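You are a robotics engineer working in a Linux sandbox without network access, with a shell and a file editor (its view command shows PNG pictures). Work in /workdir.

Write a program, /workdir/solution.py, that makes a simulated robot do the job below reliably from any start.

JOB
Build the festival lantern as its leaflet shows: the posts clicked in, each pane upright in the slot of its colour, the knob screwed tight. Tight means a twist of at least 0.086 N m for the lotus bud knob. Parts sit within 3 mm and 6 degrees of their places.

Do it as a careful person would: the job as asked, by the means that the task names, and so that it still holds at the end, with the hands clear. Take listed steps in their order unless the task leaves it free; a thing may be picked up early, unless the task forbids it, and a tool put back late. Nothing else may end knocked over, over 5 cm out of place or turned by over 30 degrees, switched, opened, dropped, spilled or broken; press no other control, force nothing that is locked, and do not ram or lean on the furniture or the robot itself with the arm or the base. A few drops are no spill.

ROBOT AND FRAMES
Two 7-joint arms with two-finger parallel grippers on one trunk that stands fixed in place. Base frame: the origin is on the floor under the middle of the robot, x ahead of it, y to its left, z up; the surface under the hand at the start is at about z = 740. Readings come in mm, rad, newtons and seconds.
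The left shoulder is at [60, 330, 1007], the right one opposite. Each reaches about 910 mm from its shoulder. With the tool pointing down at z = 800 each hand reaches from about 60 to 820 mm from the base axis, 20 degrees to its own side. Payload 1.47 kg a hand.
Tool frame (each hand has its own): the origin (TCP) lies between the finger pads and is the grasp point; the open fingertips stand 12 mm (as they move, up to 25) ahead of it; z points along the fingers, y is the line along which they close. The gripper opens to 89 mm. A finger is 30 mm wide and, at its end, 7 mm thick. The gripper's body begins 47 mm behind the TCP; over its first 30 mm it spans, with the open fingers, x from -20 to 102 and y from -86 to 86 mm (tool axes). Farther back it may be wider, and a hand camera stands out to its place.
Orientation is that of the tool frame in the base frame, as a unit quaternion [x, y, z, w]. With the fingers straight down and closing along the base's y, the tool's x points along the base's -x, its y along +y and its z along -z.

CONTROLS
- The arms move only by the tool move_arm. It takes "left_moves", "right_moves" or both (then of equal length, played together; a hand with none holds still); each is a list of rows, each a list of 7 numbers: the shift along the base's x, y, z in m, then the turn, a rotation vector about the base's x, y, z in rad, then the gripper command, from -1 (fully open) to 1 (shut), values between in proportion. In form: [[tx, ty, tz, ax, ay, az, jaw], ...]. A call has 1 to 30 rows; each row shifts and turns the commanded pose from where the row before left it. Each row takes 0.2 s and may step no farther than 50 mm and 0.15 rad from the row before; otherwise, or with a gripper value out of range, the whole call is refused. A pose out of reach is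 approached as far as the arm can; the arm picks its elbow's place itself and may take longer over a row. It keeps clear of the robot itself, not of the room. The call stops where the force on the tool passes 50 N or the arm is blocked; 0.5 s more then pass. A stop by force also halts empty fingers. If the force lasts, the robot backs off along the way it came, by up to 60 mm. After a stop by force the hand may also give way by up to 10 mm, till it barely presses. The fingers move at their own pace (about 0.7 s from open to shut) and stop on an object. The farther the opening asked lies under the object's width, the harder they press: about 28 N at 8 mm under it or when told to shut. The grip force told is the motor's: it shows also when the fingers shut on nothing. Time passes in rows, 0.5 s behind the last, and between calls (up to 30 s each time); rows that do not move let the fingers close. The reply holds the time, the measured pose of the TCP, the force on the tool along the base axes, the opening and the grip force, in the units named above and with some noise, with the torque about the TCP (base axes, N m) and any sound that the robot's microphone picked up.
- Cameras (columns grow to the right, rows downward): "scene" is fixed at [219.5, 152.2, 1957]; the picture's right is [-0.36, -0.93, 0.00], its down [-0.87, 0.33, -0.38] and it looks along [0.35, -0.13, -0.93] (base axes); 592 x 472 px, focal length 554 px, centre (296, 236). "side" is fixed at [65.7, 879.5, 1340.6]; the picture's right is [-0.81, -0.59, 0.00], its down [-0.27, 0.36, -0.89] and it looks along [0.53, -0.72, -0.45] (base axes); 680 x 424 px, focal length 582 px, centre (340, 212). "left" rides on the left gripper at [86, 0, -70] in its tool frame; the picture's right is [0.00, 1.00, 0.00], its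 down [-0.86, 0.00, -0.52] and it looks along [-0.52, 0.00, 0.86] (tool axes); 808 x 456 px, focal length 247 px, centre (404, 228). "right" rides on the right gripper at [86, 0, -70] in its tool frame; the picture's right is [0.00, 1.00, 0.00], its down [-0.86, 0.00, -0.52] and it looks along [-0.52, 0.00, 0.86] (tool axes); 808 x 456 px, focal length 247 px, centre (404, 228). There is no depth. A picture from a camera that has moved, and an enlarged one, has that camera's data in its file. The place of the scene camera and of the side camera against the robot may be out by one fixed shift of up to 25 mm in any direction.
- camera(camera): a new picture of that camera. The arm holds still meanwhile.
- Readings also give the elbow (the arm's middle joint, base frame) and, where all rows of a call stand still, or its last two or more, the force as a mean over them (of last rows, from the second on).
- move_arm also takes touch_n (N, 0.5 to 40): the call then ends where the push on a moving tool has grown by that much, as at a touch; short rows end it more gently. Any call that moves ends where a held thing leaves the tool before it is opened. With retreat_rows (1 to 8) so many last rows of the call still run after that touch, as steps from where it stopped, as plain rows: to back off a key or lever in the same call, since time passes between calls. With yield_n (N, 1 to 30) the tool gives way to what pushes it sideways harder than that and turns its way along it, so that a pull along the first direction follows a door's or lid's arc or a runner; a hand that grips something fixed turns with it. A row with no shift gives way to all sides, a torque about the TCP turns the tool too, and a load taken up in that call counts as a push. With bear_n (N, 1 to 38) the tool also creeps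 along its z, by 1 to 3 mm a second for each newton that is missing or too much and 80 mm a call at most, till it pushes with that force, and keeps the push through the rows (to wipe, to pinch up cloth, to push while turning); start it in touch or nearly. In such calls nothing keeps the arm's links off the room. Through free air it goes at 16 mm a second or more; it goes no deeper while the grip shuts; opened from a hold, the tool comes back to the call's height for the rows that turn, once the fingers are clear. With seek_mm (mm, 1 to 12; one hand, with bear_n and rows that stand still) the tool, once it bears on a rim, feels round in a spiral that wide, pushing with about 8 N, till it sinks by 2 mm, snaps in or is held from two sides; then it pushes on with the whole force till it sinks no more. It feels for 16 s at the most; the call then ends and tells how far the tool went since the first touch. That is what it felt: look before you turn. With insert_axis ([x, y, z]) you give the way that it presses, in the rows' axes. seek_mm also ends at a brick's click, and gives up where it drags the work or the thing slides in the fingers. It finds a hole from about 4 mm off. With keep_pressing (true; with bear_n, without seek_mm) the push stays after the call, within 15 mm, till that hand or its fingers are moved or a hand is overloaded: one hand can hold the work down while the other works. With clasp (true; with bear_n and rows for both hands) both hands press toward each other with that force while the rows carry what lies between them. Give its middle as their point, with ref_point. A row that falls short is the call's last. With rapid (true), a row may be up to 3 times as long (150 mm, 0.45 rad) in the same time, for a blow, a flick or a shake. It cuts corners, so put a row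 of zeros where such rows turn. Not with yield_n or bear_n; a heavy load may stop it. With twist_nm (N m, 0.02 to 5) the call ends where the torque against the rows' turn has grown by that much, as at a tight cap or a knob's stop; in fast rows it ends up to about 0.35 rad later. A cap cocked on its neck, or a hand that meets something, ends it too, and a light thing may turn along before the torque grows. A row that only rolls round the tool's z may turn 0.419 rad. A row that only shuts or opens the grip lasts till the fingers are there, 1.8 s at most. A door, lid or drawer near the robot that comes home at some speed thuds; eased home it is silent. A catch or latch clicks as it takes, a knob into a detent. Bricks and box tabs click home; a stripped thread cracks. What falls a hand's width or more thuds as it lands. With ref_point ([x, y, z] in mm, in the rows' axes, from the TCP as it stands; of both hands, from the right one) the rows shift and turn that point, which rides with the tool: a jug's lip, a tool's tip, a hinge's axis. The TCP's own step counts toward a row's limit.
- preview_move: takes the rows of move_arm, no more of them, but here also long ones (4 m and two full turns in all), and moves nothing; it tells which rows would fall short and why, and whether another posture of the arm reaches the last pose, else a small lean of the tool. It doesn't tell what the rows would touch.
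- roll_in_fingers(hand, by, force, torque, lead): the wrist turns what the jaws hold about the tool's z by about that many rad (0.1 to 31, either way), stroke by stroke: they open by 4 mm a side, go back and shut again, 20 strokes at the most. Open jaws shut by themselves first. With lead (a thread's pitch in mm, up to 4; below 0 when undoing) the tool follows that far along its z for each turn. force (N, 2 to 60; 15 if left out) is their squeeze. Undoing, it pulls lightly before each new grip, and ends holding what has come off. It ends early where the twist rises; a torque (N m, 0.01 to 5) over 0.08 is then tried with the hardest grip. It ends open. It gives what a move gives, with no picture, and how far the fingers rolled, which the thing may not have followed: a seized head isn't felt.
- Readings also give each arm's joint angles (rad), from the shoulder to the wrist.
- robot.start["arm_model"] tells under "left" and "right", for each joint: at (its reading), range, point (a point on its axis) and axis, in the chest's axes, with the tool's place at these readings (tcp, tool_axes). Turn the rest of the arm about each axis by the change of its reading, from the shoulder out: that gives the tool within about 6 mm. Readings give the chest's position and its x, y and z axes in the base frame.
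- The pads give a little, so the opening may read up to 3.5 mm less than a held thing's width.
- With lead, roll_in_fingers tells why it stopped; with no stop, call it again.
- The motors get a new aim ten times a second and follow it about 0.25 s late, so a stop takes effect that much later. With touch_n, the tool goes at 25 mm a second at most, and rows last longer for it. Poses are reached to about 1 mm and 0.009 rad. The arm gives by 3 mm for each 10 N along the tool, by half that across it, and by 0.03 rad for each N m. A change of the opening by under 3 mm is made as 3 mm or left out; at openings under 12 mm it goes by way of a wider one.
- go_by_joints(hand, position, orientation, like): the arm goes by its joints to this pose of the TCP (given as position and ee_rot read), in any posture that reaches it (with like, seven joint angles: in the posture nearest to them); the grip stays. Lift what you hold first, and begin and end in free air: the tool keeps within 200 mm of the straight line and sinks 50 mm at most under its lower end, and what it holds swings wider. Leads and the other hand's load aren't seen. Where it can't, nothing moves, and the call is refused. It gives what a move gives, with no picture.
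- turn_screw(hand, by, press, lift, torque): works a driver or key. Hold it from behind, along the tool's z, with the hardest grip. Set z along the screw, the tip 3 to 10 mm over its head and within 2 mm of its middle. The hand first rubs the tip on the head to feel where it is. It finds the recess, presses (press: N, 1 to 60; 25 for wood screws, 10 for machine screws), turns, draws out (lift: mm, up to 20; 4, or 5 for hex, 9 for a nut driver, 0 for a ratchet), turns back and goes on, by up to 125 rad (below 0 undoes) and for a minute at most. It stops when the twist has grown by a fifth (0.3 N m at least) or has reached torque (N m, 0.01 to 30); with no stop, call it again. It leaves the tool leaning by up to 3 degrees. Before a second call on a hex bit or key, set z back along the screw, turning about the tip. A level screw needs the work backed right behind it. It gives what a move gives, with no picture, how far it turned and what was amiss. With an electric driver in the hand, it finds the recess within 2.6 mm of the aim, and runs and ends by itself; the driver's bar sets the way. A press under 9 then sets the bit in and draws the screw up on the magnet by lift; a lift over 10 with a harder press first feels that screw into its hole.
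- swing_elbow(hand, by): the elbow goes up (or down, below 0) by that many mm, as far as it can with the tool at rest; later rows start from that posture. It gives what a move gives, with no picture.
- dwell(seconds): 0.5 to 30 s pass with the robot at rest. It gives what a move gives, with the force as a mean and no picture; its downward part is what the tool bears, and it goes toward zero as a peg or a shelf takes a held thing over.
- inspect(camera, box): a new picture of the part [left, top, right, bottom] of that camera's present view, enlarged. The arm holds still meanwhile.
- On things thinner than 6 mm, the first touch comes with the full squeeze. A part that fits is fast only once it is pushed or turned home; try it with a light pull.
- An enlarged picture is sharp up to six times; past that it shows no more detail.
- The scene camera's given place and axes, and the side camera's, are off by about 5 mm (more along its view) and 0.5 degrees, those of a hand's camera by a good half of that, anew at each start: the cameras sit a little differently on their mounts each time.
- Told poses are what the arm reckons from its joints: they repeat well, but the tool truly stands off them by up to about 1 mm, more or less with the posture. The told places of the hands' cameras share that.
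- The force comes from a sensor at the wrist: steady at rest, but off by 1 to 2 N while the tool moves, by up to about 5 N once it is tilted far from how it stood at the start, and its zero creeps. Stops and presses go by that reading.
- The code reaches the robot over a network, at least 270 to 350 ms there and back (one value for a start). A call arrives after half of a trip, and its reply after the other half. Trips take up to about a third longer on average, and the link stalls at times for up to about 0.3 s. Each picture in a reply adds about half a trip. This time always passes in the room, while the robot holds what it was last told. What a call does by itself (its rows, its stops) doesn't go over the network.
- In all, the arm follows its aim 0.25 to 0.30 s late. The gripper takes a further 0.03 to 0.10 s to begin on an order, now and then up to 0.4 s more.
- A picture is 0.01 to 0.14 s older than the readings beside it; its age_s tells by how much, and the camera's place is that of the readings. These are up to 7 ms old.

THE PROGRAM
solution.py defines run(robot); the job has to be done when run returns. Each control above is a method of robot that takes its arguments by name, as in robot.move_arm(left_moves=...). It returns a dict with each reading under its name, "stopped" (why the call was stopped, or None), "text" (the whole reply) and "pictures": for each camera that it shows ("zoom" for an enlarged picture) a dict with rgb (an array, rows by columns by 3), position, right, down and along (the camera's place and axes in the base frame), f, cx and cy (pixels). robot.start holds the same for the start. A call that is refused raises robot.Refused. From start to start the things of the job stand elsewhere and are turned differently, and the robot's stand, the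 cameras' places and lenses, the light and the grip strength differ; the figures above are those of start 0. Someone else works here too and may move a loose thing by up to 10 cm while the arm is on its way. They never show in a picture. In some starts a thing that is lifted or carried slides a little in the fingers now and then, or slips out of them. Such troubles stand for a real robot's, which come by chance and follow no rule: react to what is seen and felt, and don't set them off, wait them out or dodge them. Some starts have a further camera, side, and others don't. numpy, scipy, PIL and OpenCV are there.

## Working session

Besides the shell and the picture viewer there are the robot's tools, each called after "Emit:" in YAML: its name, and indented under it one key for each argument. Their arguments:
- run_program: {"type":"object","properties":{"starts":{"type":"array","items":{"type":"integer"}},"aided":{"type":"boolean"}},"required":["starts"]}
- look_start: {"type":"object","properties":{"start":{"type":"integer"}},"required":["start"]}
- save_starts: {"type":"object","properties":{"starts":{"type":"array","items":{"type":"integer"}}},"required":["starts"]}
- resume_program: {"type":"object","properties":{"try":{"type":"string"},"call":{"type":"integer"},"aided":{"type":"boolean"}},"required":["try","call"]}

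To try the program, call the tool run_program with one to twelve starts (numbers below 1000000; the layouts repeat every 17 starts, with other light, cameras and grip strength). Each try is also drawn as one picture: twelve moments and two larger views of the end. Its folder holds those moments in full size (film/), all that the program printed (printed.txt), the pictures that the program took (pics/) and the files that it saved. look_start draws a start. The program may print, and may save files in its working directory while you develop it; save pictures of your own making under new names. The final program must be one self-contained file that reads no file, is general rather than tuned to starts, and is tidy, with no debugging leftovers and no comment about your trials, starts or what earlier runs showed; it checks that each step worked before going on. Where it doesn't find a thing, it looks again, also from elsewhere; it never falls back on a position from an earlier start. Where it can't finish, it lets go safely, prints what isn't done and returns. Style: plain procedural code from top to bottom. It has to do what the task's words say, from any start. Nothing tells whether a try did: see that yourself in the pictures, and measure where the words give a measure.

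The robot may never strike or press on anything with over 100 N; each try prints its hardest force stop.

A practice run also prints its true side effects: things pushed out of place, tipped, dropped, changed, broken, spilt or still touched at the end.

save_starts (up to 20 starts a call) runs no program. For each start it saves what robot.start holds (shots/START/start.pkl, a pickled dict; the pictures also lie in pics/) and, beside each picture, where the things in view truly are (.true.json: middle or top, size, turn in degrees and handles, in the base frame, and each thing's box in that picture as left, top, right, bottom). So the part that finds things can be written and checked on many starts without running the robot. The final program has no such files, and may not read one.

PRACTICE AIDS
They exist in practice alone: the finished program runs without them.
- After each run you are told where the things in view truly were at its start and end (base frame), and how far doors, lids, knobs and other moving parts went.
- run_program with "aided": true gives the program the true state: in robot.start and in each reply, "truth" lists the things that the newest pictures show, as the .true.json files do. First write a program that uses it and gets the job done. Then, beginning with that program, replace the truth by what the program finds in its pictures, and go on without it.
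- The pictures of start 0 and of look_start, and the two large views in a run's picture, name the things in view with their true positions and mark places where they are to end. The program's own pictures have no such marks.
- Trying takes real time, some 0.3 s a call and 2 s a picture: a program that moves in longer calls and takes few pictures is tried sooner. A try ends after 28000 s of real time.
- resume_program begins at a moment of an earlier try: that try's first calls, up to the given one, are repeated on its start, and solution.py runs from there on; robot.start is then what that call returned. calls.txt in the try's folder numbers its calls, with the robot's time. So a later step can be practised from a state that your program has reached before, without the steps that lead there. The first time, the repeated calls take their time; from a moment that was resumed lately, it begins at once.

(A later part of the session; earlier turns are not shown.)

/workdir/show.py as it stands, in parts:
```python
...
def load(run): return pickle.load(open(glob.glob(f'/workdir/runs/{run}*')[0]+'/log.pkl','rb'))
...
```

```bash
cd /workdir; mkdir -p src; echo "keep" > src/.keep; cat build.sh; echo ----; cat dev/off.py; echo ----; cat dev/t1.py; echo ----; cat dev/lib0.py; echo ----; cat tr.py mont.py show.py; echo ---; cat dev/geo.py; ls shots/0 shots/0/pics runs/*
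```

```text
#!/bin/bash
# build.sh [dev file...]: solution.py = src + dev tails
cd /workdir; cat src/*.py "$@" > solution.py; python3 -m py_compile solution.py
----
# offline helpers
import glob,pickle,sys,time,json,os
sys.path.insert(0,'/workdir'); os.chdir('/workdir')
exec(''.join(open(f).read() for f in sorted(glob.glob('/workdir/src/*.py'))))
from mont import mont
from tr import truth
np.set_printoptions(suppress=True,precision=2,linewidth=170)
def init(d):
    STATE.clear(); THINGS.clear(); STATE.update({k:v for k,v in d.items() if k!='pictures'})
    STATE['model']={h:{k:np.array(v) for k,v in d['arm_model'][h].items()} for h in HANDS}
    STATE['gains']={}; STATE['mounts']={c:(np.zeros(3),np.eye(3)) for c in d['pictures']}
    STATE['whole']={c:make_view(c,p) for c,p in d['pictures'].items()}
def overlay(view,things):
    im=np.clip(view['rgb'][:,:,::-1],0,255).astype(np.uint8).copy()
    P,n=edges_in_sight(view,things,3000)
    for q in project(view,P): cv2.circle(im,tuple((q*8).round().astype(int).tolist()),5,(255,255,0),-1,cv2.LINE_AA,3)
    return im
----
exec(open('/workdir/dev/off.py').read())
def photo(c,pts=None): return STATE['whole'][c]
ims=[]
for s in eval(sys.argv[1]):
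    init(pickle.load(open(f'shots/{s}/start.pkl','rb'))); v=STATE['whole']['scene']; T={t['name'].split()[-1] if 'pane' not in t['name'] else t['name']:t for t in truth(s)}
    out=[];t0=time.time();off=np.zeros(2)
    for k in ('leaflet','base','roof','frame','rack','block','drum','lamp','knob'):
        t=add_thing(k,k)
        if k=='rack':
            for i in range(6): add_thing(f'pane {i}','pane',(vec(0,35*i-87.5,6),np.eye(3)),'rack','any')
        if k=='block':
            for i,q in enumerate(grid((-40,0,40),(-20,20),[5])): add_thing(f'post {i}','post',(q,np.eye(3)),'block')
        ok=find(t,v); 
        if not ok:
            for m in family(t): m['lost']=False
        e=evidence(family(t),[v]); d=middle_of(t)[:2]
        if k in T:
            d=d-T[k]['centre'][:2]
            if k=='base': off=d.copy()
            d-=off
        out.append(f"{k}{'' if ok else '!!'} {d.round().astype(int).tolist()} {e[0]:.2f} {e[1]:.2f}")
    print(s,round(time.time()-t0),' | '.join(out),flush=True); ims.append(overlay(v,list(THINGS.values())))
mont('v/a.png',ims[:6],3)
----
import math, pickle
import numpy as np
from scipy.spatial.transform import Rotation as Rot
S = {"jaw": {"left": -1.0, "right": -1.0}}
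SHOULDER = {"left": np.array([60., 330, 1007]), "right": np.array([60., -330, 1007])}
LOG = []
def wrap(a): return (a + math.pi) % (2 * math.pi) - math.pi
def rz(a): return Rot.from_rotvec([0, 0, a]).as_matrix()
def axes(yaw, tilt):
    c, s = math.cos(tilt), math.sin(tilt)
    return rz(yaw) @ np.array([[c, 0, s], [0, -1, 0], [s, 0, -c]])
def A(y, t): return axes(math.radians(y), math.radians(t))
def note(r):
    for k, v in r.items():
        if k != "pictures": S[k] = v
    return r
def pose(h): return np.array(S[h + "_position"], float), Rot.from_quat(S[h + "_ee_rot"]).as_matrix()
def jaw(w): return float(np.clip(1 - 2 * w / 89., -1, 1))
def yaw_of(h, p, R):
    d = p - 200 * R[:, 2] - SHOULDER[h]
    a = math.atan2(d[1], d[0])
    return a + wrap(math.atan2(R[0, 1], -R[1, 1]) - a)
def rows_to(h, p0, R0, p1, R1, step=45., turn=0.14):
    y0, y1 = yaw_of(h, p0, R0), yaw_of(h, p1, R1)
    L0, L1 = rz(-y0) @ R0, rz(-y1) @ R1
    v = Rot.from_matrix(L1 @ L0.T).as_rotvec()
    n = max(1, int(math.ceil(max(np.linalg.norm(p1 - p0) / step, math.hypot(y1 - y0, np.linalg.norm(v)) / turn))))
    out, Rp = [], R0
    for i in range(1, n + 1):
        R = rz(y0 + (y1 - y0) * i / n) @ Rot.from_rotvec(v * i / n).as_matrix() @ L0
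        out.append(list((p1 - p0) / n / 1000) + list(Rot.from_matrix(R @ Rp.T).as_rotvec()) + [S["jaw"][h]])
        Rp = R
    return out
def play(h, rows, **kw):
    for i in range(0, len(rows), 30):
        r = note(S["robot"].move_arm(**{h + "_moves": [[float(x) for x in q] for q in rows[i:i + 30]]}, **kw))
        if r["stopped"]: break
    return r
def go(h, p, R=None, w=None, step=45., **kw):
    p0, R0 = pose(h)
    if w is not None: S["jaw"][h] = jaw(w)
    p = np.array(p, float); R = R0 if R is None else R
    r = play(h, rows_to(h, p0, R0, p, R, step), **kw)
    p1, R1 = pose(h)
    print("go", h, p.round(1), "err", (p1 - p).round(1), np.degrees(Rot.from_matrix(R1 @ R.T).as_rotvec()).round(2), "F", S[h + "_contact_force"], "w", S[h + "_width"], "t", S["time"], r["stopped"] or "", extra(r))
    return r
def extra(r):
    return [l for l in r["text"].split("\n") if not l.startswith(("time", "left_", "right_", "chest", "left joints", "right joints"))] or ""
def still(h, n=1, **kw):
    r = play(h, [[0] * 6 + [S["jaw"][h]]] * n, **kw)
    print("still", h, pose(h)[0], "F", S[h + "_contact_force"], "T", S[h + "_torque"], "w", S[h + "_width"], S[h + "_grasp_force"], "t", S["time"], r["stopped"] or "", extra(r))
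    return r
def grip(h, w, **kw):
    S["jaw"][h] = jaw(w)
    return still(h, **kw)
def cam_of(h):
    p, R = pose(h)
    m = S["mount"][h]
    return dict(position=p + R @ m[0], right=R @ m[1][:, 0], down=R @ m[1][:, 1], along=R @ m[1][:, 2], f=247.2, cx=404, cy=228)
def shot(cam, tag, at=None, rad=None):
    if at is None:
        r = S["robot"].camera(camera=cam); pic = r["pictures"][cam]
    else:
        c = cam_of(cam) if cam in SHOULDER else S["robot"].start["pictures"][cam]
        d = np.array(at, float) - c["position"]; z = d @ c["along"]
        u, v, k = c["cx"] + c["f"] * (d @ c["right"]) / z, c["cy"] + c["f"] * (d @ c["down"]) / z, c["f"] * rad / z
        r = S["robot"].inspect(camera=cam, box=[int(max(0, u - k)), int(max(0, v - k)), int(min(2 * c["cx"], u + k)), int(min(2 * c["cy"], v + k))]); pic = r["pictures"]["zoom"]
    pic = dict(pic); pic.update(cam=cam, tag=tag, poses={h: pose(h) for h in SHOULDER}, truth=r.get("truth"))
    LOG.append(pic)
    return pic
def truth(name, k=0):
    r = S["robot"].camera(camera="scene")
    T = r["truth"]
    T = T["things"] if isinstance(T, dict) else T
    return [t for t in T if t["name"] == name][k]
def run(robot):
    S["robot"] = robot; note(robot.start)
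    c, s = 0.8560, 0.5170
    S["mount"] = {h: (np.array([86., 0, -70]), np.array([[0, 1, 0], [-c, 0, -s], [-s, 0, c]]).T) for h in SHOULDER}
    for h in SHOULDER:
        if h + "_width" in S: S["jaw"][h] = jaw(S[h + "_width"]) if S[h + "_grasp_force"] < 5 else 1.0
    try: main(robot)
    finally: pickle.dump(LOG, open("log.pkl", "wb"))
----
import json,glob
def truth(s):
    out={}
    for f in glob.glob(f'shots/{s}/pics/*.true.json'):
        for t in json.load(open(f))['things']:
            out[(t['name'],tuple(t['centre']))]=t
    return list(out.values())
if __name__=='__main__':
  for s in range(17):
    T=truth(s)
    print('--',s)
    for t in sorted(T,key=lambda t:t['name']):
        if 'pane' in t['name'] and t['name'] not in('star pane','lotus pane'): continue
        if 'post' in t['name']: continue
        print('  ',t['name'],t['centre'],t['size'] if s==0 or 'knob' in t['name'] else '',t['yaw'],t['tilt'],t['foot_top_z'],{k:v for k,v in t.items() if k not in('name','centre','size','yaw','tilt','foot_top_z','box')} or '')
    print('   posts',[t['centre'][:2] for t in T if 'post' in t['name']],[t['yaw'] for t in T if 'post' in t['name']][:1])
import sys,cv2,numpy as np
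def mont(out,ims,cols,w=None):
    ims=[cv2.imread(i) if isinstance(i,str) else i for i in ims]
    if w: ims=[cv2.resize(i,(w,int(i.shape[0]*w/i.shape[1])),interpolation=cv2.INTER_AREA) for i in ims]
    H=max(i.shape[0] for i in ims);W=max(i.shape[1] for i in ims)
    rows=(len(ims)+cols-1)//cols
    M=np.zeros((rows*H,cols*W,3),np.uint8)
    for k,i in enumerate(ims):
        M[k//cols*H:k//cols*H+i.shape[0],k%cols*W:k%cols*W+i.shape[1]]=i
    cv2.imwrite(out,M)
if __name__=='__main__':
    mont(sys.argv[1],sys.argv[4:],int(sys.argv[2]),int(sys.argv[3]) or None)
import sys,pickle,cv2,numpy as np,glob
from mont import mont
def load(run): return pickle.load(open(glob.glob(f'/workdir/runs/{run}*')[0]+'/log.pkl','rb'))
if __name__=='__main__':
    L=load(sys.argv[1])
    if len(sys.argv)==2:
        print([(i,p['cam'],p['tag']) for i,p in enumerate(L)])
    else:
        ims=[]
        for i in eval(sys.argv[4]):
            im=np.array(L[i]['rgb'])[:,:,::-1].copy(); cv2.putText(im,f"{i} {L[i]['cam']} {L[i]['tag']}",(5,20),0,.7,(0,255,255),2); ims.append(im)
        mont('v/a.png',ims,int(sys.argv[2]),int(sys.argv[3]) or None)
---
# geometry measuring (dev)
import math,sys,numpy as np,cv2
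sys.path.insert(0,'/workdir')
from show import load
from mont import mont
from scipy.spatial.transform import Rotation as Rot
from scipy.optimize import least_squares
L=load('003')
def cam(p,d=np.zeros(6)):
    R=np.array([p['right'],p['down'],p['along']]).T; U,_,V=np.linalg.svd(R); R=U@V
    return np.array(p['position'])+R@d[:3], R@Rot.from_rotvec(d[3:]/1000).as_matrix()
def proj(p,X,d=np.zeros(6)):
    c,R=cam(p,d); q=(X-c)@R
    return q[...,:2]/q[...,2:]*p['f']+[p['cx']-.5,p['cy']-.5]
def rect(p,o,ex,ey,n,m,s,d=np.zeros(6)):
    u,v=np.meshgrid((np.arange(n)-n/2)*s,(np.arange(m)-m/2)*s)
    X=np.array(o)+u[...,None]*np.array(ex)+v[...,None]*np.array(ey)
    q=proj(p,X,d).astype(np.float32)
    return cv2.remap(np.array(p['rgb'])[:,:,::-1].copy(),q[...,0],q[...,1],cv2.INTER_CUBIC)
def rz(a): return Rot.from_rotvec([0,0,a]).as_matrix()
def circ(x,y,z,r,n=24):
    a=np.arange(n)*2*np.pi/n
    return np.c_[x+r*np.cos(a),y+r*np.sin(a),z+0*a,-np.sin(a),np.cos(a),0*a]
def line(a,b,n=10):
    a,b=np.array(a,float),np.array(b,float);t=(np.arange(n)+.5)/n
    return np.c_[a+t[:,None]*(b-a),np.tile((b-a)/np.linalg.norm(b-a),(n,1))]
def six(E): return np.vstack([np.c_[E[:,:3]@rz(k*np.pi/3).T,E[:,3:]@rz(k*np.pi/3).T] for k in range(6)])
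def place(E,x,y,z,a): return np.c_[E[:,:3]@rz(np.radians(a)).T+[x,y,z],E[:,3:]@rz(np.radians(a)).T]
def corr(p,E,d,mm):
    if 'im' not in p: p['im']=cv2.GaussianBlur(np.array(p['rgb']).astype(np.float32),(0,0),.7)
    q=proj(p,E[:,:3],d); t=proj(p,E[:,:3]+E[:,3:]*.1,d)-q; t/=np.linalg.norm(t,axis=1)[:,None]; n=t[:,::-1]*[1,-1]
    k=max(1.5,mm*p['f']/np.linalg.norm(E[:,:3].mean(0)-p['position'])); s=np.arange(-2*k-1,2*k+1,.5)
    Q=(q[:,None]+s[None,:,None]*n[:,None]).astype(np.float32)
    pr=cv2.remap(p['im'],Q[...,0],Q[...,1],cv2.INTER_CUBIC,borderMode=cv2.BORDER_REPLICATE)
    g=np.linalg.norm(np.gradient(pr,axis=1),axis=2)
    pk=np.zeros_like(g); pk[:,1:-1]=(g[:,1:-1]>g[:,:-2])&(g[:,1:-1]>=g[:,2:])
    sc=pk*g*np.exp(-.5*(s/k)**2); i=sc.argmax(1).clip(1,len(s)-2); r=np.arange(len(i))
    o=s[i]+.5*.5*(g[r,i-1]-g[r,i+1])/(g[r,i-1]-2*g[r,i]+g[r,i+1]-1e-9)
    H,W=p['im'].shape[:2]
    ok=(sc[r,i]>3)&(q[:,0]>3)&(q[:,1]>3)&(q[:,0]<W-4)&(q[:,1]<H-4)
    return q+o[:,None]*n,n*ok[:,None]*np.linalg.norm(E[:,:3].mean(0)-p['position'])/p['f']
runs/002_start1:
calls.txt
film.png
printed.txt
solution.py

runs/003_start1:
calls.txt
film.png
printed.txt
solution.py

runs/004_start1:
calls.txt
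film.png
log.pkl
printed.txt
solution.py

runs/005_start1:
calls.txt
film
film.png
log.pkl
pics
printed.txt
solution.py

shots/0:
pics
start.pkl

shots/0/pics:
000_left.json
000_left.png
000_left.true.json
000_right.json
000_right.png
000_right.true.json
000_scene.json
000_scene.png
000_scene.true.json
000_side.json
000_side.png
000_side.true.json
```

View /workdir/start0/pics/000_scene.png

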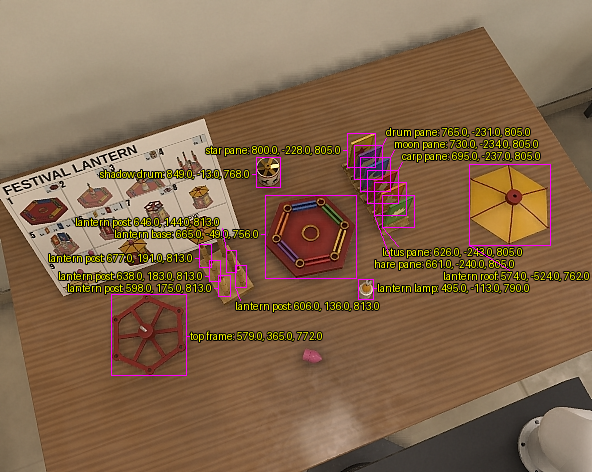

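```bash
cd /workdir; python3 show.py 004; python3 show.py 004 3 640 "[0,1,2,4,5,6,8,13,14]"; python3 - <<'E'
import pickle,numpy as np
d=pickle.load(open('shots/0/start.pkl','rb'))
print({k:(v if k not in('pictures','text') else '') for k,v in d.items()})
print({k:(v if k!='rgb' else v.shape) for k,v in d['pictures']['left'].items()})
E
python3 -c "
import json;print(json.load(open('/workdir/shots/0/pics/000_scene.true.json'))['things'][:2])"
```

```text
[(0, 'left', 'frame'), (1, 'left', 'block'), (2, 'left', 'knob'), (3, 'side', 'knob'), (4, 'right', 'roof'), (5, 'right', 'rack'), (6, 'right', 'full'), (7, 'right', 'full'), (8, 'right', 'full'), (9, 'right', 'full'), (10, 'side', 'drum'), (11, 'right', 'full'), (12, 'right', 'full'), (13, 'left', 'full'), (14, 'left', 'full'), (15, 'side', 'base'), (16, 'right', 'full'), (17, 'right', 'full'), (18, 'side', 'hand'), (19, 'right', 'full'), (20, 'side', 'base')]
{'stopped': None, 'text': '', 'time': 0.0, 'left_position': [455.7, 661.6, 1039.2], 'left_ee_rot': [-0.002, 1.0, -0.001, -0.001], 'left_contact_force': [0.0, 0.0, 0.0], 'left_torque': [0.0, 0.0, 0.0], 'left_width': 88.9, 'left_grasp_force': 0.1, 'left_joint angles': [-0.471, 0.133, -0.244, 1.676, 0.031, 1.339, 2.424], 'left_elbow': [133.9, 381.9, 1290.9], 'right_position': [338.4, -618.7, 1052.7], 'right_ee_rot': [0.001, 1.0, 0.0, 0.002], 'right_contact_force': [0.0, 0.0, 0.0], 'right_torque': [0.0, 0.0, 0.0], 'right_width': 88.9, 'right_grasp_force': 0.2, 'right_joint angles': [-0.501, -0.278, -0.265, 2.072, -0.072, 1.337, 2.405], 'right_elbow': [25.9, -327.1, 1303.0], 'chest position': [-0.0, 0.1, 1007.1], 'chest axes': [[1.0, 0.0004, 0.0], [-0.0004, 1.0, 0.0], [0.0, 0.0, 1.0]], 'pictures': '', 'arm_model': {'left': {'at': [-0.47089, 0.13352, -0.24417, 1.67587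, 0.03229, 1.33867, 2.42339], 'range': [[-3.05433, 3.05433], [-2.02458, 2.05949], [-3.05433, 3.05433], [-0.05236, 3.15905], [-3.05433, 3.05433], [-1.65806, 3.10669], [-3.05433, 3.05433]], 'point': [[60.0, 330.0, 0.0], [60.0, 330.0, 0.0], [94.8, 347.7, 290.4], [134.0, 381.9, 283.6], [399.5, 611.7, 279.4], [399.5, 611.7, 279.4], [456.4, 661.8, 182.2]], 'axis': [[0.0, 0.0, -1.0], [-0.4537, 0.8912, 0.0], [-0.1186, -0.0604, -0.9911], [-0.6538, 0.756, 0.0322], [-0.7307, -0.6419, 0.2323], [-0.6598, 0.7514, 0.0008], [0.0024, 0.001, 1.0]], 'slides': [False, False, False, False, False, False, False], 'tcp': [456.0, 661.6, 32.4], 'tool_axes': [[-1.0, -0.0024, 0.0024], [-0.0024, 1.0, -0.001], [-0.0024, -0.001, -1.0]]}, 'right': {'at': [-0.50126, -0.27838, -0.26459, 2.07136, -0.07173, 1.33762, 2.40489], 'range': [[-3.05433, 3.05433], [-2.02458, 2.05949], [-3.05433, 3.05433], [-0.05236, 3.15905], [-3.05433, 3.05433], [-1.65806, 3.10669], [-3.05433, 3.05433]], 'point': [[60.0, -330.0, 0.0], [60.0, -330.0, 0.0], [-10.6, -291.3, 281.7], [25.5, -326.8, 295.6], [281.1, -567.5, 292.5], [281.1, -567.5, 292.5], [337.6, -618.8, 195.7]], 'axis': [[0.0, 0.0, 1.0], [0.4806, 0.877, 0.0], [-0.2409, 0.132, 0.9615], [0.6844, 0.7256, 0.0719], [0.7194, -0.6558, -0.2288], [0.6741, 0.7387, 0.0021], [0.0032, 0.0, -1.0]], 'slides': [False, False, False, False, False, False, False], 'tcp': [338.1, -618.8, 45.9], 'tool_axes': [[-1.0, 0.003, -0.0032], [0.003, 1.0, 0.0], [0.0032, 0.0, -1.0]]}}}
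{'position': array([ 369.4,  660.2, 1109.8]), 'right': array([-0.0032,  1.    , -0.0011]), 'down': array([0.8566, 0.0032, 0.516 ]), 'along': array([ 5.160e-01,  7.000e-04, -8.566e-01]), 'f': 247.2, 'cx': 404.0, 'cy': 228.0, 'age_s': 0.027, 'rgb': (456, 808, 3)}
[{'name': 'lantern base', 'centre': [665.0, -49.0, 756.0], 'size': [216.0, 187.0, 32.0], 'yaw': -99.0, 'tilt': 0, 'foot_top_z': [740.0, 772.0], 'box': [265, 195, 356, 278]}, {'name': 'lantern lamp', 'centre': [495.0, -113.0, 790.0], 'size': [30.0, 30.0, 100.0], 'yaw': -7.0, 'tilt': 0, 'foot_top_z': [740.0, 840.0], 'box': [358, 279, 373, 299]}]
```

View /workdir/v/a.png

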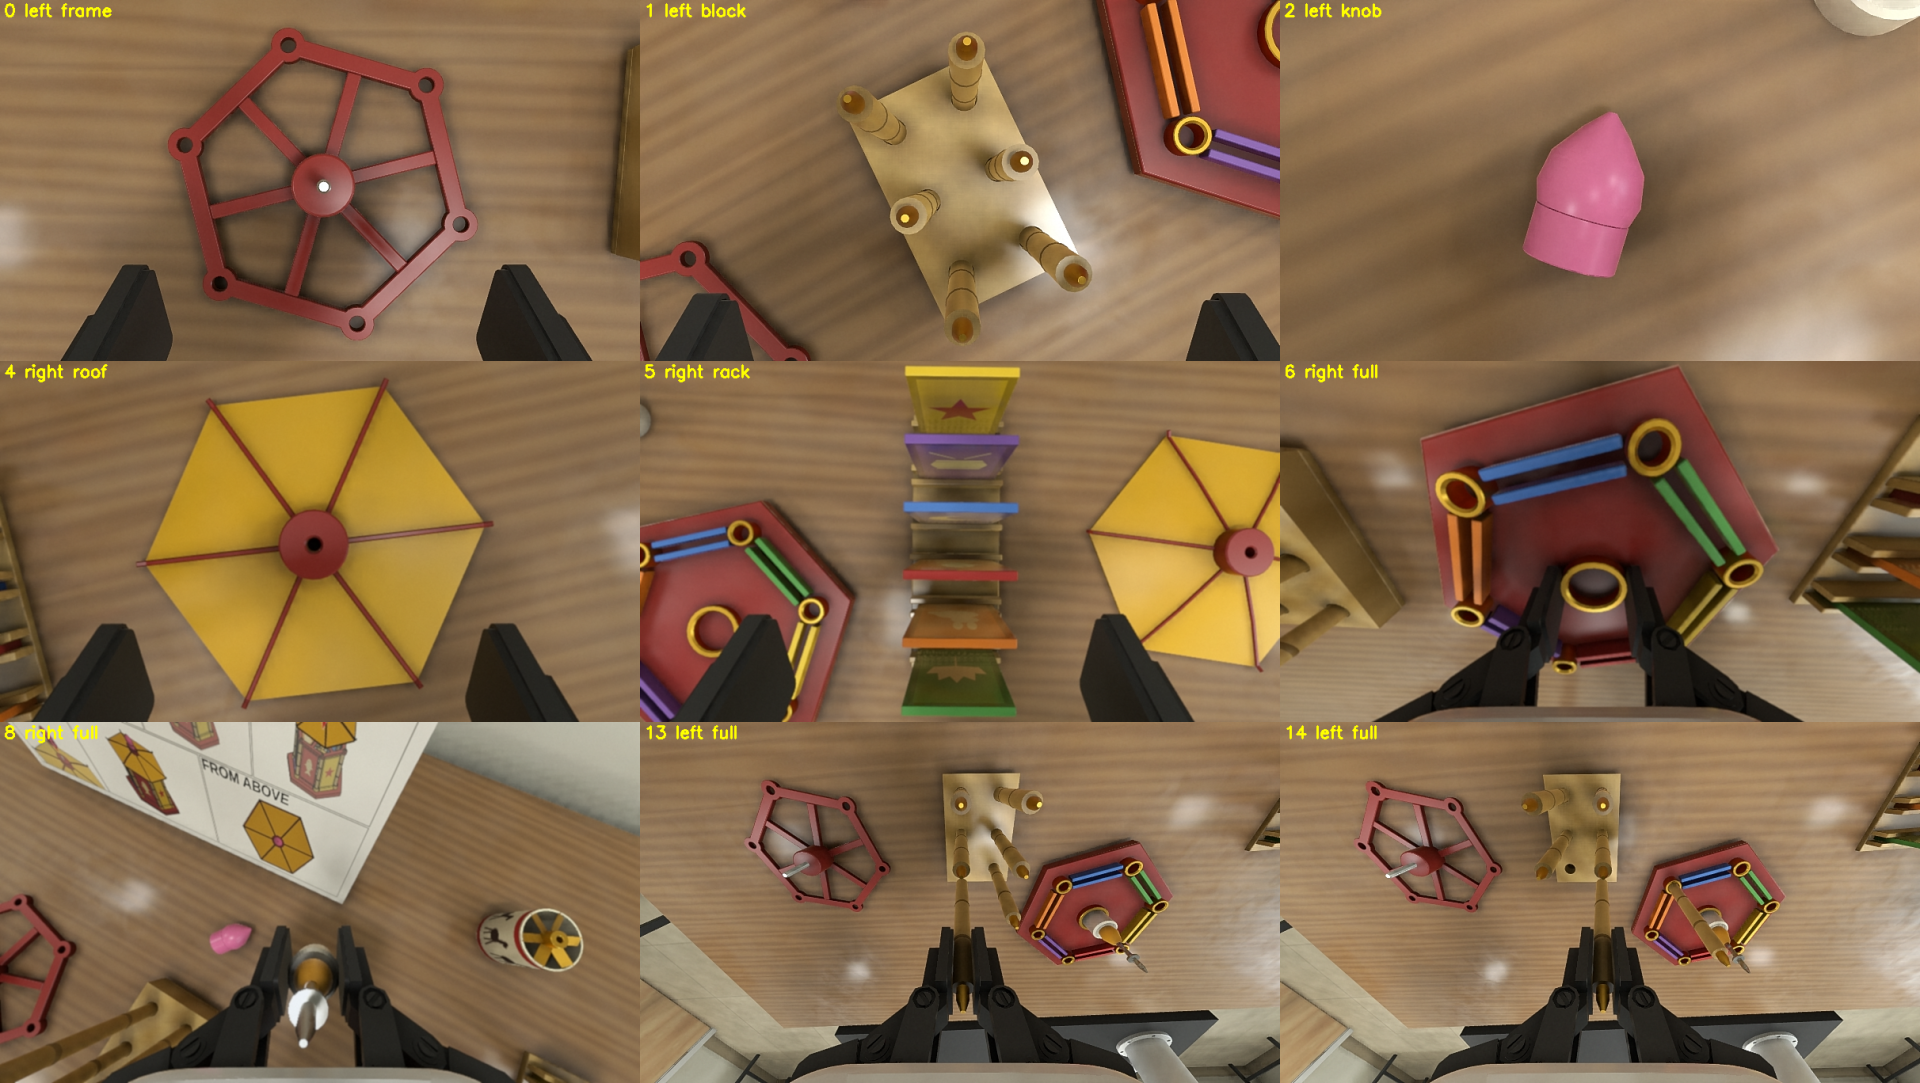

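```bash
cd /workdir; mkdir -p src
cat > src/10_head.py <<'E'
"""Builds the festival lantern in the order of its leaflet.

Lengths are in mm and angles in rad. A pose is a pair (position, axes). Each thing is found by
fitting its known shape to the pictures, and is looked at again before it is taken or joined.
"""
import itertools
import math

import cv2
import numpy as np
from scipy.optimize import linear_sum_assignment
from scipy.spatial import ConvexHull, cKDTree
from scipy.spatial.transform import Rotation

HANDS = ("left", "right")
SIDE = {"left": 1.0, "right": -1.0}
TABLE = 740.0
OPEN = 89.0
DEG = math.pi / 180
UP = np.array([0.0, 0.0, 1.0])
LEVEL = np.eye(3)
ORIGIN = (np.zeros(3), LEVEL)
PANE_ORDER = ("orange", "blue", "green", "yellow", "red", "purple")

STATE = {}    # the robot, its latest readings, its aims and the cameras' corrections
THINGS = {}   # every thing on the table by name


# ---------------------------------------------------------------- vectors and poses

def vec(*numbers):
    return np.array(numbers, float)


def norm(vector):
    return np.linalg.norm(vector, axis=-1)


def unit(vector):
    return vector / np.maximum(norm(vector), 1e-9)[..., None]


def wrap(angle, period=2 * math.pi):
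    return (angle + period / 2) % period - period / 2


def heading(vector):
    return math.atan2(vector[1], vector[0])


def turn(rotation_vector):
    return Rotation.from_rotvec(rotation_vector).as_matrix()


def turn_of(axes):
    return Rotation.from_matrix(axes).as_rotvec()


def spin(angle):
    """A turn about z."""
    c, s = math.cos(angle), math.sin(angle)
    return np.array([[c, -s, 0], [s, c, 0], [0, 0, 1]])


def align(start, end):
    """The smallest turn that takes one direction to another."""
    axis = np.cross(start, end)
    return turn(unit(axis) * math.atan2(norm(axis), start @ end))


def tool_axes(yaw, tilt=0.0):
    """A tool that points down and, by its tilt, toward the yaw; the camera is on that side."""
    c, s = math.cos(tilt), math.sin(tilt)
    return spin(yaw) @ np.array([[c, 0, s], [0, -1, 0], [s, 0, -c]])


def compose(outer, inner):
    return outer[0] + outer[1] @ inner[0], outer[1] @ inner[1]


def invert(pose):
    return -pose[0] @ pose[1], pose[1].T


def carry(pose, points):
    return points @ pose[1].T + pose[0]


def shifted(pose, shift):
    return pose[0] + shift, pose[1]


def pivoted(pose, rotation, point):
    return point + rotation @ (pose[0] - point), rotation @ pose[1]


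def span(reach, step):
    """Even steps from -reach to reach, with zero among them."""
    count = int(math.ceil(reach / step - 1e-6))
    return np.arange(-count, count + 1) * (reach / max(count, 1))


def grid(*ranges):
    return np.array(list(itertools.product(*ranges)), float)


def thinned(count, most):
    """Indices of at most so many items, spread evenly."""
    return np.linspace(0, count - 1, min(count, most)).round().astype(int)


E
cat > src/20_shapes.py <<'E'
# ---------------------------------------------------------------- the shapes of the things

# Each colour is a stretch of log(red / green), log(green / blue), from dull to strong.
COLOURS = {
    "lacquer": (0.55, 0.0, 1.1, 0.2), "silk": (0.22, 0.7, 0.33, 1.35),
    "bamboo": (0.17, 0.5, 0.33, 0.8), "gold": (0.2, 0.8, 0.6, 1.2),
    "flame": (0.3, 0.8, 0.55, 1.3), "pink": (0.5, -0.25, 0.85, -0.4),
    "white": (0.0, 0.02, 0.08, 0.2), "orange": (0.5, 0.7, 0.72, 0.95),
    "blue": (-0.3, -0.3, -0.5, -0.45), "green": (-0.35, 0.55, -0.65, 0.85),
    "yellow": (0.12, 0.9, 0.22, 1.35), "red": (0.85, 0.1, 1.25, 0.25),
    "purple": (0.3, -0.45, 0.5, -0.7), "wood": (0.22, 0.28, 0.3, 0.42),
}
COLOUR_NAMES = list(COLOURS) + ["dyed"]
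PLATE = 18.0        # the base's top face
POST_RING = 80.0    # the posts' distance from the middle
SLOT_RING = 69.3    # the slots' distance from the middle
SHAPES = {}


def new_shape(kind, fold):
    """A shape looks the same after a turn of 1 / fold about its z; with fold 0, after any."""
    SHAPES[kind] = {"fold": fold, "solids": [], "dots": [], "edges": [], "rods": []}
    return SHAPES[kind]


def ring_of(radius, z, count=6, at=(0, 0), first=0.0):
    angles = first + np.arange(count) * 2 * math.pi / count
    return np.c_[at[0] + radius * np.cos(angles), at[1] + radius * np.sin(angles), [z] * count]


def add_solid(shape, corners, colour):
    """A convex piece: its planes hide what is behind it, its dots are its coloured skin."""
    hull = ConvexHull(corners)
    shape["solids"].append(np.unique(hull.equations.round(4), axis=0))
    for (a, b, c), plane in zip(corners[hull.simplices], hull.equations):
        a, b, c = min((a, b, c), (b, c, a), (c, a, b), key=lambda t: norm(t[1] - t[2]))
        parts = [int(norm(side) / 2.5) + 1 for side in (b - a, c - b)]
        u, v = grid(*[(np.arange(n) + 0.5) / n for n in parts]).T
        points = a + np.outer(u, b - a) + np.outer(u * v, c - b)
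        shape["dots"].append(np.c_[points, np.tile([*plane[:3], COLOUR_NAMES.index(colour)],
                                                   (len(points), 1))])


def add_line(shape, start, end):
    count = int(norm(end - start) / 2) + 1
    points = start + np.outer((np.arange(count) + 0.5) / count, end - start)
    shape["edges"].append(np.c_[points, np.tile(unit(end - start), (count, 1))])


def add_ring(shape, radius, z, at=(0, 0)):
    count = int(radius * 3.5) + 10
    shape["edges"].append(np.c_[ring_of(radius, z, count, at),
                                ring_of(1, 0, count, first=math.pi / 2)])


def add_prism(shape, top, bottom, colour, sides=None):
    """A solid between two like polygons, with the edges of all its sides or of those named."""
    add_solid(shape, np.r_[top, bottom], colour)
    for k in range(len(top)) if sides is None else sides:
        add_line(shape, top[k - 1], top[k])
        add_line(shape, bottom[k - 1], bottom[k])
        if sides is None:
            add_line(shape, top[k], bottom[k])


def add_box(shape, xs, ys, zs, colour, angle=0.0, sides=None):
    """A box turned about z; its sides 1 and 3 run along x, 0 and 2 along y."""
    faces = [grid(xs, ys, [z])[[0, 2, 3, 1]] @ spin(angle).T for z in zs]
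    add_prism(shape, faces[1], faces[0], colour, sides)


def add_round(shape, profile, colour, at=(0, 0), rings=()):
    """A convex turned piece from its (radius, z) pairs; those named in rings show as edges."""
    add_solid(shape, np.vstack([ring_of(r, z, 10, at) for r, z in profile]), colour)
    for (r0, z0), (r1, z1) in zip(profile, profile[1:]):
        count = int((z1 - z0) / 1.5) + 1
        for t in (np.arange(count) + 0.5) / count:
            shape["rods"].append([*at, z0 + t * (z1 - z0), r0 + t * (r1 - r0),
                                  (r1 - r0) / (z1 - z0)])
    for k in rings:
        add_ring(shape, *profile[k], at)


def draw_base():
    shape = new_shape("base", 6)
    add_prism(shape, ring_of(107.6, PLATE), ring_of(107.6, 4), "lacquer")
    add_round(shape, [(19.8, PLATE), (19.8, 25.6)], "gold", rings=[1])
    add_ring(shape, 16.2, 25.6)
    for k, corner in enumerate(ring_of(POST_RING, 0)):
        add_round(shape, [(9.6, PLATE), (9.6, 31.6)], "gold", corner[:2], [1])
        add_ring(shape, 7.0, 31.6, corner[:2])
        for near, far in ((-7.4, -3.1), (3.1, 7.4)):
            add_box(shape, (SLOT_RING + near, SLOT_RING + far), (-29.5, 29.5), (PLATE, 29.8),
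                    "dyed", (60 * k + 30) * DEG, [0, 2])


def draw_small_parts():
    shape = new_shape("lamp", 0)
    add_round(shape, [(15, 0), (15, 32), (12, 34)], "white", rings=[0, 1])
    add_round(shape, [(9, 34), (10, 42), (6.5, 52), (3, 58)], "flame", rings=[0])
    add_round(shape, [(2.5, 58), (2.5, 94), (0.6, 100)], "white")
    add_round(shape, [(6, 80), (6, 82)], "white", rings=[1])
    shape = new_shape("drum", 0)
    add_round(shape, [(27, 0), (27, 50)], "white", rings=[0, 1])
    add_round(shape, [(7, 50), (7, 56)], "gold", rings=[1])
    for radius, z in ((27.2, 5.5), (27.2, 44.5), (3, 56)):
        add_ring(shape, radius, z)
    shape = new_shape("post", 0)
    add_round(shape, [(6, 0), (6, 124)], "bamboo", rings=[0, 1])
    add_round(shape, [(3.3, 124), (3.3, 130), (0.9, 136)], "gold", rings=[2])
    for z in (43.5, 46.5, 88.5, 91.5):
        add_ring(shape, 6.1, z)
    add_box(new_shape("pane", 2), (-29.5, 29.5), (-2.5, 2.5), (0, 118), "dyed")
    shape = new_shape("knob", 0)
    add_round(shape, [(12, 0), (12, 13.5)], "pink", rings=[0, 1])
    add_round(shape, [(12, 13.5), (13.3, 19.3), (12.2, 27), (7.4, 34), (1.2, 40)], "pink")


def draw_top():
    shape = new_shape("frame", 6)
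    add_round(shape, [(16, 0), (16, 32)], "lacquer", rings=[1])
    add_round(shape, [(3, 32), (3, 64)], "white", rings=[0, 1])
    for k, corner in enumerate(ring_of(POST_RING, 0)):
        add_round(shape, [(9.5, 0), (9.5, 6)], "lacquer", corner[:2], [1])
        add_ring(shape, 4.3, 6, corner[:2])
        add_box(shape, (64.3, 74.3), (-32, 32), (0, 6), "lacquer", (60 * k + 30) * DEG, [0, 2])
        add_box(shape, (16, 64.3), (-4, 4), (0, 6), "lacquer", (60 * k + 30) * DEG, [1, 3])
    shape = new_shape("roof", 6)
    eaves, crown = ring_of(104, 2), ring_of(18, 28)
    add_solid(shape, np.r_[eaves - 2 * UP, eaves, crown], "silk")
    add_round(shape, [(18, 28), (18, 44)], "lacquer", rings=[1])
    add_ring(shape, 4, 44)
    for k in range(6):
        add_line(shape, eaves[k - 1], eaves[k])
        for aside in (-1.5, 1.5):
            shift = spin(60 * k * DEG) @ vec(0, aside, 1.5)
            add_line(shape, crown[k] + shift, eaves[k] + shift)


def draw_holders():
    add_box(new_shape("block", 2), (-58, 58), (-38, 38), (0, 22), "bamboo")
    shape = new_shape("rack", 2)
    add_box(shape, (-35, 35), (-105, 105), (0, 6), "bamboo")
    for y, wall in grid(span(87.5, 17.5)[::2], (-5.6, 5.6)):
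        add_box(shape, (-35, 35), (y + wall - 2, y + wall + 2), (6, 22), "bamboo", sides=[1, 3])
    board = np.array([[0, -212, 4], [0, 212, 4], [159, 212, 256], [159, -212, 256]], float)
    add_prism(new_shape("leaflet", 1), board, board + vec(3, 0, -2), "white")


def draw_shapes():
    """Draws every shape and packs it into arrays."""
    draw_base()
    draw_small_parts()
    draw_top()
    draw_holders()
    for shape in SHAPES.values():
        most = max(len(planes) for planes in shape["solids"])
        solids = np.array([np.resize(planes, (most, 4)) for planes in shape["solids"]])
        dots = np.vstack(shape["dots"])
        cells = np.c_[dots[:, :3] / 3, dots[:, 3:6]].round()
        dots = dots[np.unique(cells, axis=0, return_index=True)[1]]
        for planes in solids:
            dots = dots[((dots[:, :3] + dots[:, 3:6]) @ planes[:, :3].T + planes[:, 3]).max(1) > 0]
        skin = dots[np.unique((dots[:, :3] / 3).round(), axis=0, return_index=True)[1], :3]
        middle = (skin.min(0) + skin.max(0)) / 2
        shape.update(solids=solids, dots=np.random.default_rng(0).permutation(dots), skin=skin,
                     edges=np.vstack(shape["edges"]), rods=np.reshape(shape["rods"], (-1, 5)),
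                     middle=middle, radius=norm(skin - middle).max() + 2)


# ---------------------------------------------------------------- the things

def add_thing(name, kind, pose=ORIGIN, host=None, colour=None):
    """A thing counts as lost till it is seen. Its host is the thing or hand that carries it."""
    THINGS[name] = {"name": name, "kind": kind, "shape": SHAPES[kind], "pose": pose,
                    "host": host, "colour": colour, "lost": True}
    return THINGS[name]


def riders(name):
    return [thing for thing in THINGS.values() if thing["host"] == name]


def family(thing):
    """The thing with all that it carries."""
    return [thing] + [member for rider in riders(thing["name"]) for member in family(rider)]


def set_pose(thing, pose):
    change = compose(pose, invert(thing["pose"]))
    for member in family(thing):
        position, axes = compose(change, member["pose"])
        member["pose"] = position, Rotation.from_matrix(axes).as_matrix()


def known_things(without=()):
    names = [thing["name"] for thing in without]
    return [thing for thing in THINGS.values() if not thing["lost"] and thing["name"] not in names]


def of_kind(kind):
    return [thing for thing in THINGS.values() if thing["kind"] == kind]


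def middle_of(thing):
    return carry(thing["pose"], thing["shape"]["middle"])


def skin_of(things):
    return np.vstack([carry(thing["pose"], thing["shape"]["skin"]) for thing in things]
                     + [np.zeros((0, 3))])


def is_upright(pose):
    return pose[1][2, 2] > 0.9


E
cat > src/30_arm.py <<'E'
# ---------------------------------------------------------------- the arms' reach and bulk

def tool_pose(hand):
    return vec(*STATE[hand + "_position"]), Rotation.from_quat(STATE[hand + "_ee_rot"]).as_matrix()


def shoulder(hand):
    return STATE["model"][hand]["point"][0]


def read_arm_model(start):
    """Brings the arms' joints from the chest's axes into the base frame."""
    chest = vec(*start["chest position"]), np.array(start["chest axes"], float).T
    STATE["model"] = {}
    for hand in HANDS:
        told = {key: np.array(value, float) for key, value in start["arm_model"][hand].items()}
        STATE["model"][hand] = {
            "at": told["at"], "range": told["range"], "point": carry(chest, told["point"]),
            "axis": unit(told["axis"] @ chest[1].T),
            "tool": compose(chest, (told["tcp"], told["tool_axes"].T))}


def arm_links(hand, joints):
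    """For rows of joint angles: the joints' points and axes, the tool's position and axes."""
    model = STATE["model"][hand]
    shift, axes = np.zeros((len(joints), 3)), np.tile(LEVEL, (len(joints), 1, 1))
    points, directions = [], []
    for point, axis, angle in zip(model["point"], model["axis"], (joints - model["at"]).T):
        points.append(shift + axes @ point)
        directions.append(axes @ axis)
        axes = axes @ turn(np.outer(angle, axis))
        shift = points[-1] - axes @ point
    return (np.stack(points, 1), np.stack(directions, 1),
            shift + axes @ model["tool"][0], axes @ model["tool"][1])


def split_axes(hand, pose):
    """The arm's bearing, the tool's lean as seen along that bearing, and its roll."""
    bearing = heading(pose[0] - 247 * pose[1][:, 2] - shoulder(hand))
    axes = spin(-bearing) @ pose[1]
    lean = align(-UP, axes[:, 2])
    return bearing, turn_of(lean), heading(lean.T @ axes[:, 0])


def postures(hand, poses):
    """Joint angles with the elbow up for each pose, and the strain: over 1 it is out of reach."""
    model, side = STATE["model"][hand], SIDE[hand]
    positions, axes = np.array([p[0] for p in poses]), np.array([p[1] for p in poses])
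    rest = []
    for pose in poses:
        bearing, lean, roll = split_axes(hand, pose)
        rest.append([-side * bearing, 0.5, 0, 1.6, 0, max(1.1 + lean[1], 0.3), side * roll])
    joints = np.array(rest)
    for _ in range(16):
        points, directions, position, now = arm_links(hand, joints)
        error = np.c_[(positions - position) / 300, turn_of(axes @ now.transpose(0, 2, 1))]
        jacobian = np.concatenate([np.cross(directions, position[:, None] - points) / 300,
                                   directions], 2) * vec(1, 1, 0.4, 1, 1, 1, 1)[:, None]
        step = jacobian @ np.linalg.solve(jacobian.transpose(0, 2, 1) @ jacobian
                                          + 0.001 * np.eye(6), error[..., None])
        step = step[..., 0] * vec(1, 1, 0.4, 1, 1, 1, 1)
        joints += step / np.maximum(np.abs(step).max(1, keepdims=True) / 0.4, 1)
        joints[:, 3] = np.maximum(joints[:, 3], 0.45)
    room = np.minimum(joints - model["range"][:, 0], model["range"][:, 1] - joints).min(1)
    stretch = norm(points[:, 4] - points[:, 0])
    strain = np.max([(stretch - 545) / 100, (330 - stretch) / 100, (0.75 - room) / 0.55], 0)
    return joints, np.maximum(strain, 0) + 2 * (norm(error) > 0.006)


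def arm_balls(hand, joints):
    """For rows of joint angles: the middles and radii of balls that cover forearm and wrist."""
    points, directions, position, axes = arm_links(hand, joints)
    elbow, wrist, outward = points[:, 3], points[:, 4], SIDE[hand] * directions[:, 5]
    middles = [elbow + t * (wrist - elbow) for t in np.linspace(0, 1, 7)]
    middles += [wrist + 62 * outward, wrist + 50 * outward + 0.2 * (elbow - wrist)]
    middles += [position - back * axes[:, :, 2] for back in (160, 200, 240, 275)]
    return np.stack(middles, 1), vec(62, 56, 52, 50, 48, 48, 48, 42, 42, 44, 45, 46, 46)


def fingertip(width):
    """How far the fingers' ends stand ahead of the TCP at this opening."""
    return math.sqrt(55 ** 2 - (width / 2 - 9) ** 2) - 30


def hand_boxes(width):
    """The lowest and highest corners of boxes in the tool frame that cover the gripper."""
    half, tip = width / 2, fingertip(width)
    boxes = [[-20, -38, -80, 20, 38, -47], [-39, -42, -150, 39, 42, -78],
             [20, -22, -125, 102, 22, -75], [72, -22, -110, 116, 22, -56]]
    for thick, low, high in ((8, tip - 18, tip), (14, tip - 38, tip - 18),
                             (27, tip - 55, tip - 38), (41, -85, tip - 55)):
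        boxes.append([-15, half, low, 15, half + thick, high])
        boxes.append([-15, -half - thick, low, 15, -half, high])
    return np.array(boxes, float).reshape(-1, 2, 3)


def obstacles(hand, without=()):
    """What a hand must keep off: the things' skins and the other arm."""
    other = HANDS[1 - HANDS.index(hand)]
    middles, radii = arm_balls(other, np.array([STATE[other + "_joint angles"]]))
    around = unit(grid(*[(-1, -0.3, 0.3, 1)] * 3))
    arm = (middles[0][:, None] + (radii[:, None, None] + 15) * around).reshape(-1, 3)
    corners = np.vstack([grid(*np.linspace(*box, 3).T) for box in hand_boxes(OPEN)])
    return cKDTree(np.r_[skin_of(known_things(without)), arm, carry(tool_pose(other), corners)])


def hand_gap(tree, pose, width):
    """The gripper's least distance from the obstacles, up to 40 mm."""
    near = tree.query_ball_point(carry(pose, vec(25, 0, -55)), 150)
    if not near:
        return 40.0
    points = carry(invert(pose), tree.data[near]).astype(np.float32)
    gap = 40.0
    for low, high in hand_boxes(width).astype(np.float32):
        outside = np.maximum(np.maximum(low - points, points - high), 0)
        gap = min(gap, math.sqrt(np.einsum("ij,ij->i", outside, outside).min()))
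    return gap


def table_gaps(pose, width):
    """The heights over the table of the fingers' ends and of the rest of the gripper."""
    up = pose[1][2]
    lowest = pose[0][2] - TABLE + (hand_boxes(width) * up).min(1).sum(1)
    return lowest[4:8].min(), min(lowest[:4].min(), lowest[8:].min())


def arm_gaps(tree, hand, joints):
    """For rows of joint angles: the arm's least distance from the obstacles and the table."""
    middles, radii = arm_balls(hand, joints)
    distance = np.minimum(tree.query(middles, distance_upper_bound=150)[0], middles[..., 2] - TABLE)
    return (distance - radii).min(1)


def load_gap(tree, points):
    return min(tree.query(points, distance_upper_bound=40)[0].min(), 40.0)


E
python3 - <<'E'
import pickle,numpy as np
for s in range(17):
    d=pickle.load(open(f'/workdir/shots/{s}/start.pkl','rb')); print(s,d['chest position'],list(d['pictures']),d['pictures']['scene']['position'],round(d['pictures']['scene']['f']),d['pictures']['left']['f'],d['left_position'],d['right_position'],d['left_ee_rot'],d['arm_model']['left']['point'][0])
E
```

```text
0 [-0.0, 0.1, 1007.1] ['scene', 'right', 'left', 'side'] [ 219.5  152.2 1957. ] 554 247.2 [455.7, 661.6, 1039.2] [338.4, -618.7, 1052.7] [-0.002, 1.0, -0.001, -0.001] [60.0, 330.0, 0.0]
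1 [0.1, 0.1, 1007.0] ['scene', 'right', 'left', 'side'] [ 232.8  -87.3 1928.7] 575 247.2 [490.5, 615.5, 1013.1] [395.9, -239.5, 1073.0] [-0.001, 1.0, 0.001, 0.0] [60.0, 330.0, 0.0]
2 [0.1, -0.1, 1006.9] ['scene', 'right', 'left', 'side'] [ 132.7 -293.  2177.5] 648 247.2 [427.5, 178.3, 1080.0] [355.3, -600.8, 1028.5] [0.002, 1.0, 0.002, 0.001] [60.0, 330.0, 0.0]
3 [0.0, -0.1, 1007.1] ['scene', 'right', 'left', 'side'] [ 403.5  -50.  1852.9] 540 247.2 [447.6, 116.2, 1004.2] [420.1, -195.4, 1046.4] [0.0, 1.0, 0.001, -0.001] [60.0, 330.0, 0.0]
4 [0.0, -0.0, 1007.0] ['scene', 'right', 'left', 'side'] [ 369.4  -78.  1965.1] 518 247.2 [411.2, 212.4, 1033.1] [349.8, -607.5, 1061.0] [-0.001, 1.0, 0.0, 0.0] [60.0, 330.0, 0.0]
5 [-0.0, -0.1, 1007.0] ['scene', 'right', 'left', 'side'] [ 375.3  -52.4 1995.9] 562 247.2 [469.1, 645.0, 1017.5] [419.3, -196.0, 1068.3] [0.0, 1.0, 0.001, -0.002] [60.0, 330.0, 0.0]
6 [-0.1, 0.1, 1007.1] ['scene', 'right', 'left', 'side'] [ 330.8  -50.8 1969.1] 566 247.2 [453.4, 300.7, 1048.6] [378.0, -573.5, 1090.3] [0.0, 1.0, 0.0, 0.0] [60.0, 330.0, 0.0]
7 [0.3, 0.1, 1007.2] ['scene', 'right', 'left', 'side'] [ 322.7 -186.4 2009.7] 616 247.2 [338.3, 618.3, 1046.2] [455.5, -661.8, 1050.0] [0.0, 1.0, 0.0, 0.0] [60.0, 330.0, 0.0]
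8 [-0.1, 0.1, 1007.1] ['scene', 'right', 'left', 'side'] [ 178.2  304.2 2222.4] 648 247.2 [425.8, 181.6, 1026.7] [409.0, -215.9, 1078.8] [0.0, 1.0, 0.0, 0.001] [60.0, 330.0, 0.0]
9 [-0.1, 0.1, 1006.9] ['scene', 'right', 'left', 'side'] [ 266.9  -93.2 1889.2] 523 247.2 [591.9, 233.8, 994.5] [400.5, -231.9, 1059.9] [0.0, 1.0, 0.0, 0.0] [60.0, 330.0, 0.0]
10 [0.2, -0.0, 1007.0] ['scene', 'right', 'left', 'side'] [ 791.5 -113.9 1958. ] 407 247.2 [438.3, 148.8, 1060.7] [352.7, -603.3, 1067.7] [-0.001, 1.0, 0.0, 0.0] [60.0, 330.0, 0.0]
11 [0.2, 0.0, 1007.0] ['scene', 'right', 'left', 'side'] [ 513.3   99.4 2012.7] 570 247.2 [443.8, 675.0, 1033.0] [417.2, -199.2, 1034.7] [0.0, 1.0, 0.0, 0.0] [60.0, 330.0, 0.0]
12 [-0.1, -0.1, 1007.1] ['scene', 'right', 'left', 'side'] [ 606.6 -118.2 1969.2] 435 247.2 [447.9, 670.7, 1008.5] [420.5, -193.6, 1013.6] [0.0, 1.0, 0.0, 0.001] [60.0, 330.0, 0.0]
13 [-0.0, 0.0, 1007.2] ['scene', 'right', 'left', 'side'] [ 282.6  274.  1919.8] 632 247.2 [428.2, 175.4, 1053.5] [447.6, -671.2, 1031.8] [0.0, 1.0, 0.0, 0.0] [60.0, 330.0, 0.0]
14 [0.0, -0.2, 1007.0] ['scene', 'right', 'left', 'side'] [ 338.   -13.3 1861.9] 528 247.2 [413.0, 209.0, 1061.8] [434.1, -160.9, 992.9] [-0.002, 1.0, -0.001, 0.0] [60.0, 330.0, 0.0]
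15 [-0.0, 0.1, 1006.9] ['scene', 'right', 'left', 'side'] [ 291.   226.4 1919.8] 558 247.2 [356.8, 599.3, 1066.5] [437.0, -153.8, 1052.3] [-0.001, 1.0, 0.001, 0.001] [60.0, 330.0, 0.0]
16 [0.1, -0.1, 1007.0] ['scene', 'right', 'left', 'side'] [ 381.6 -103.5 1947.9] 561 247.2 [460.5, 253.1, 1015.6] [465.2, -649.8, 993.8] [0.0, 1.0, 0.001, -0.001] [60.0, 330.0, 0.0]
```

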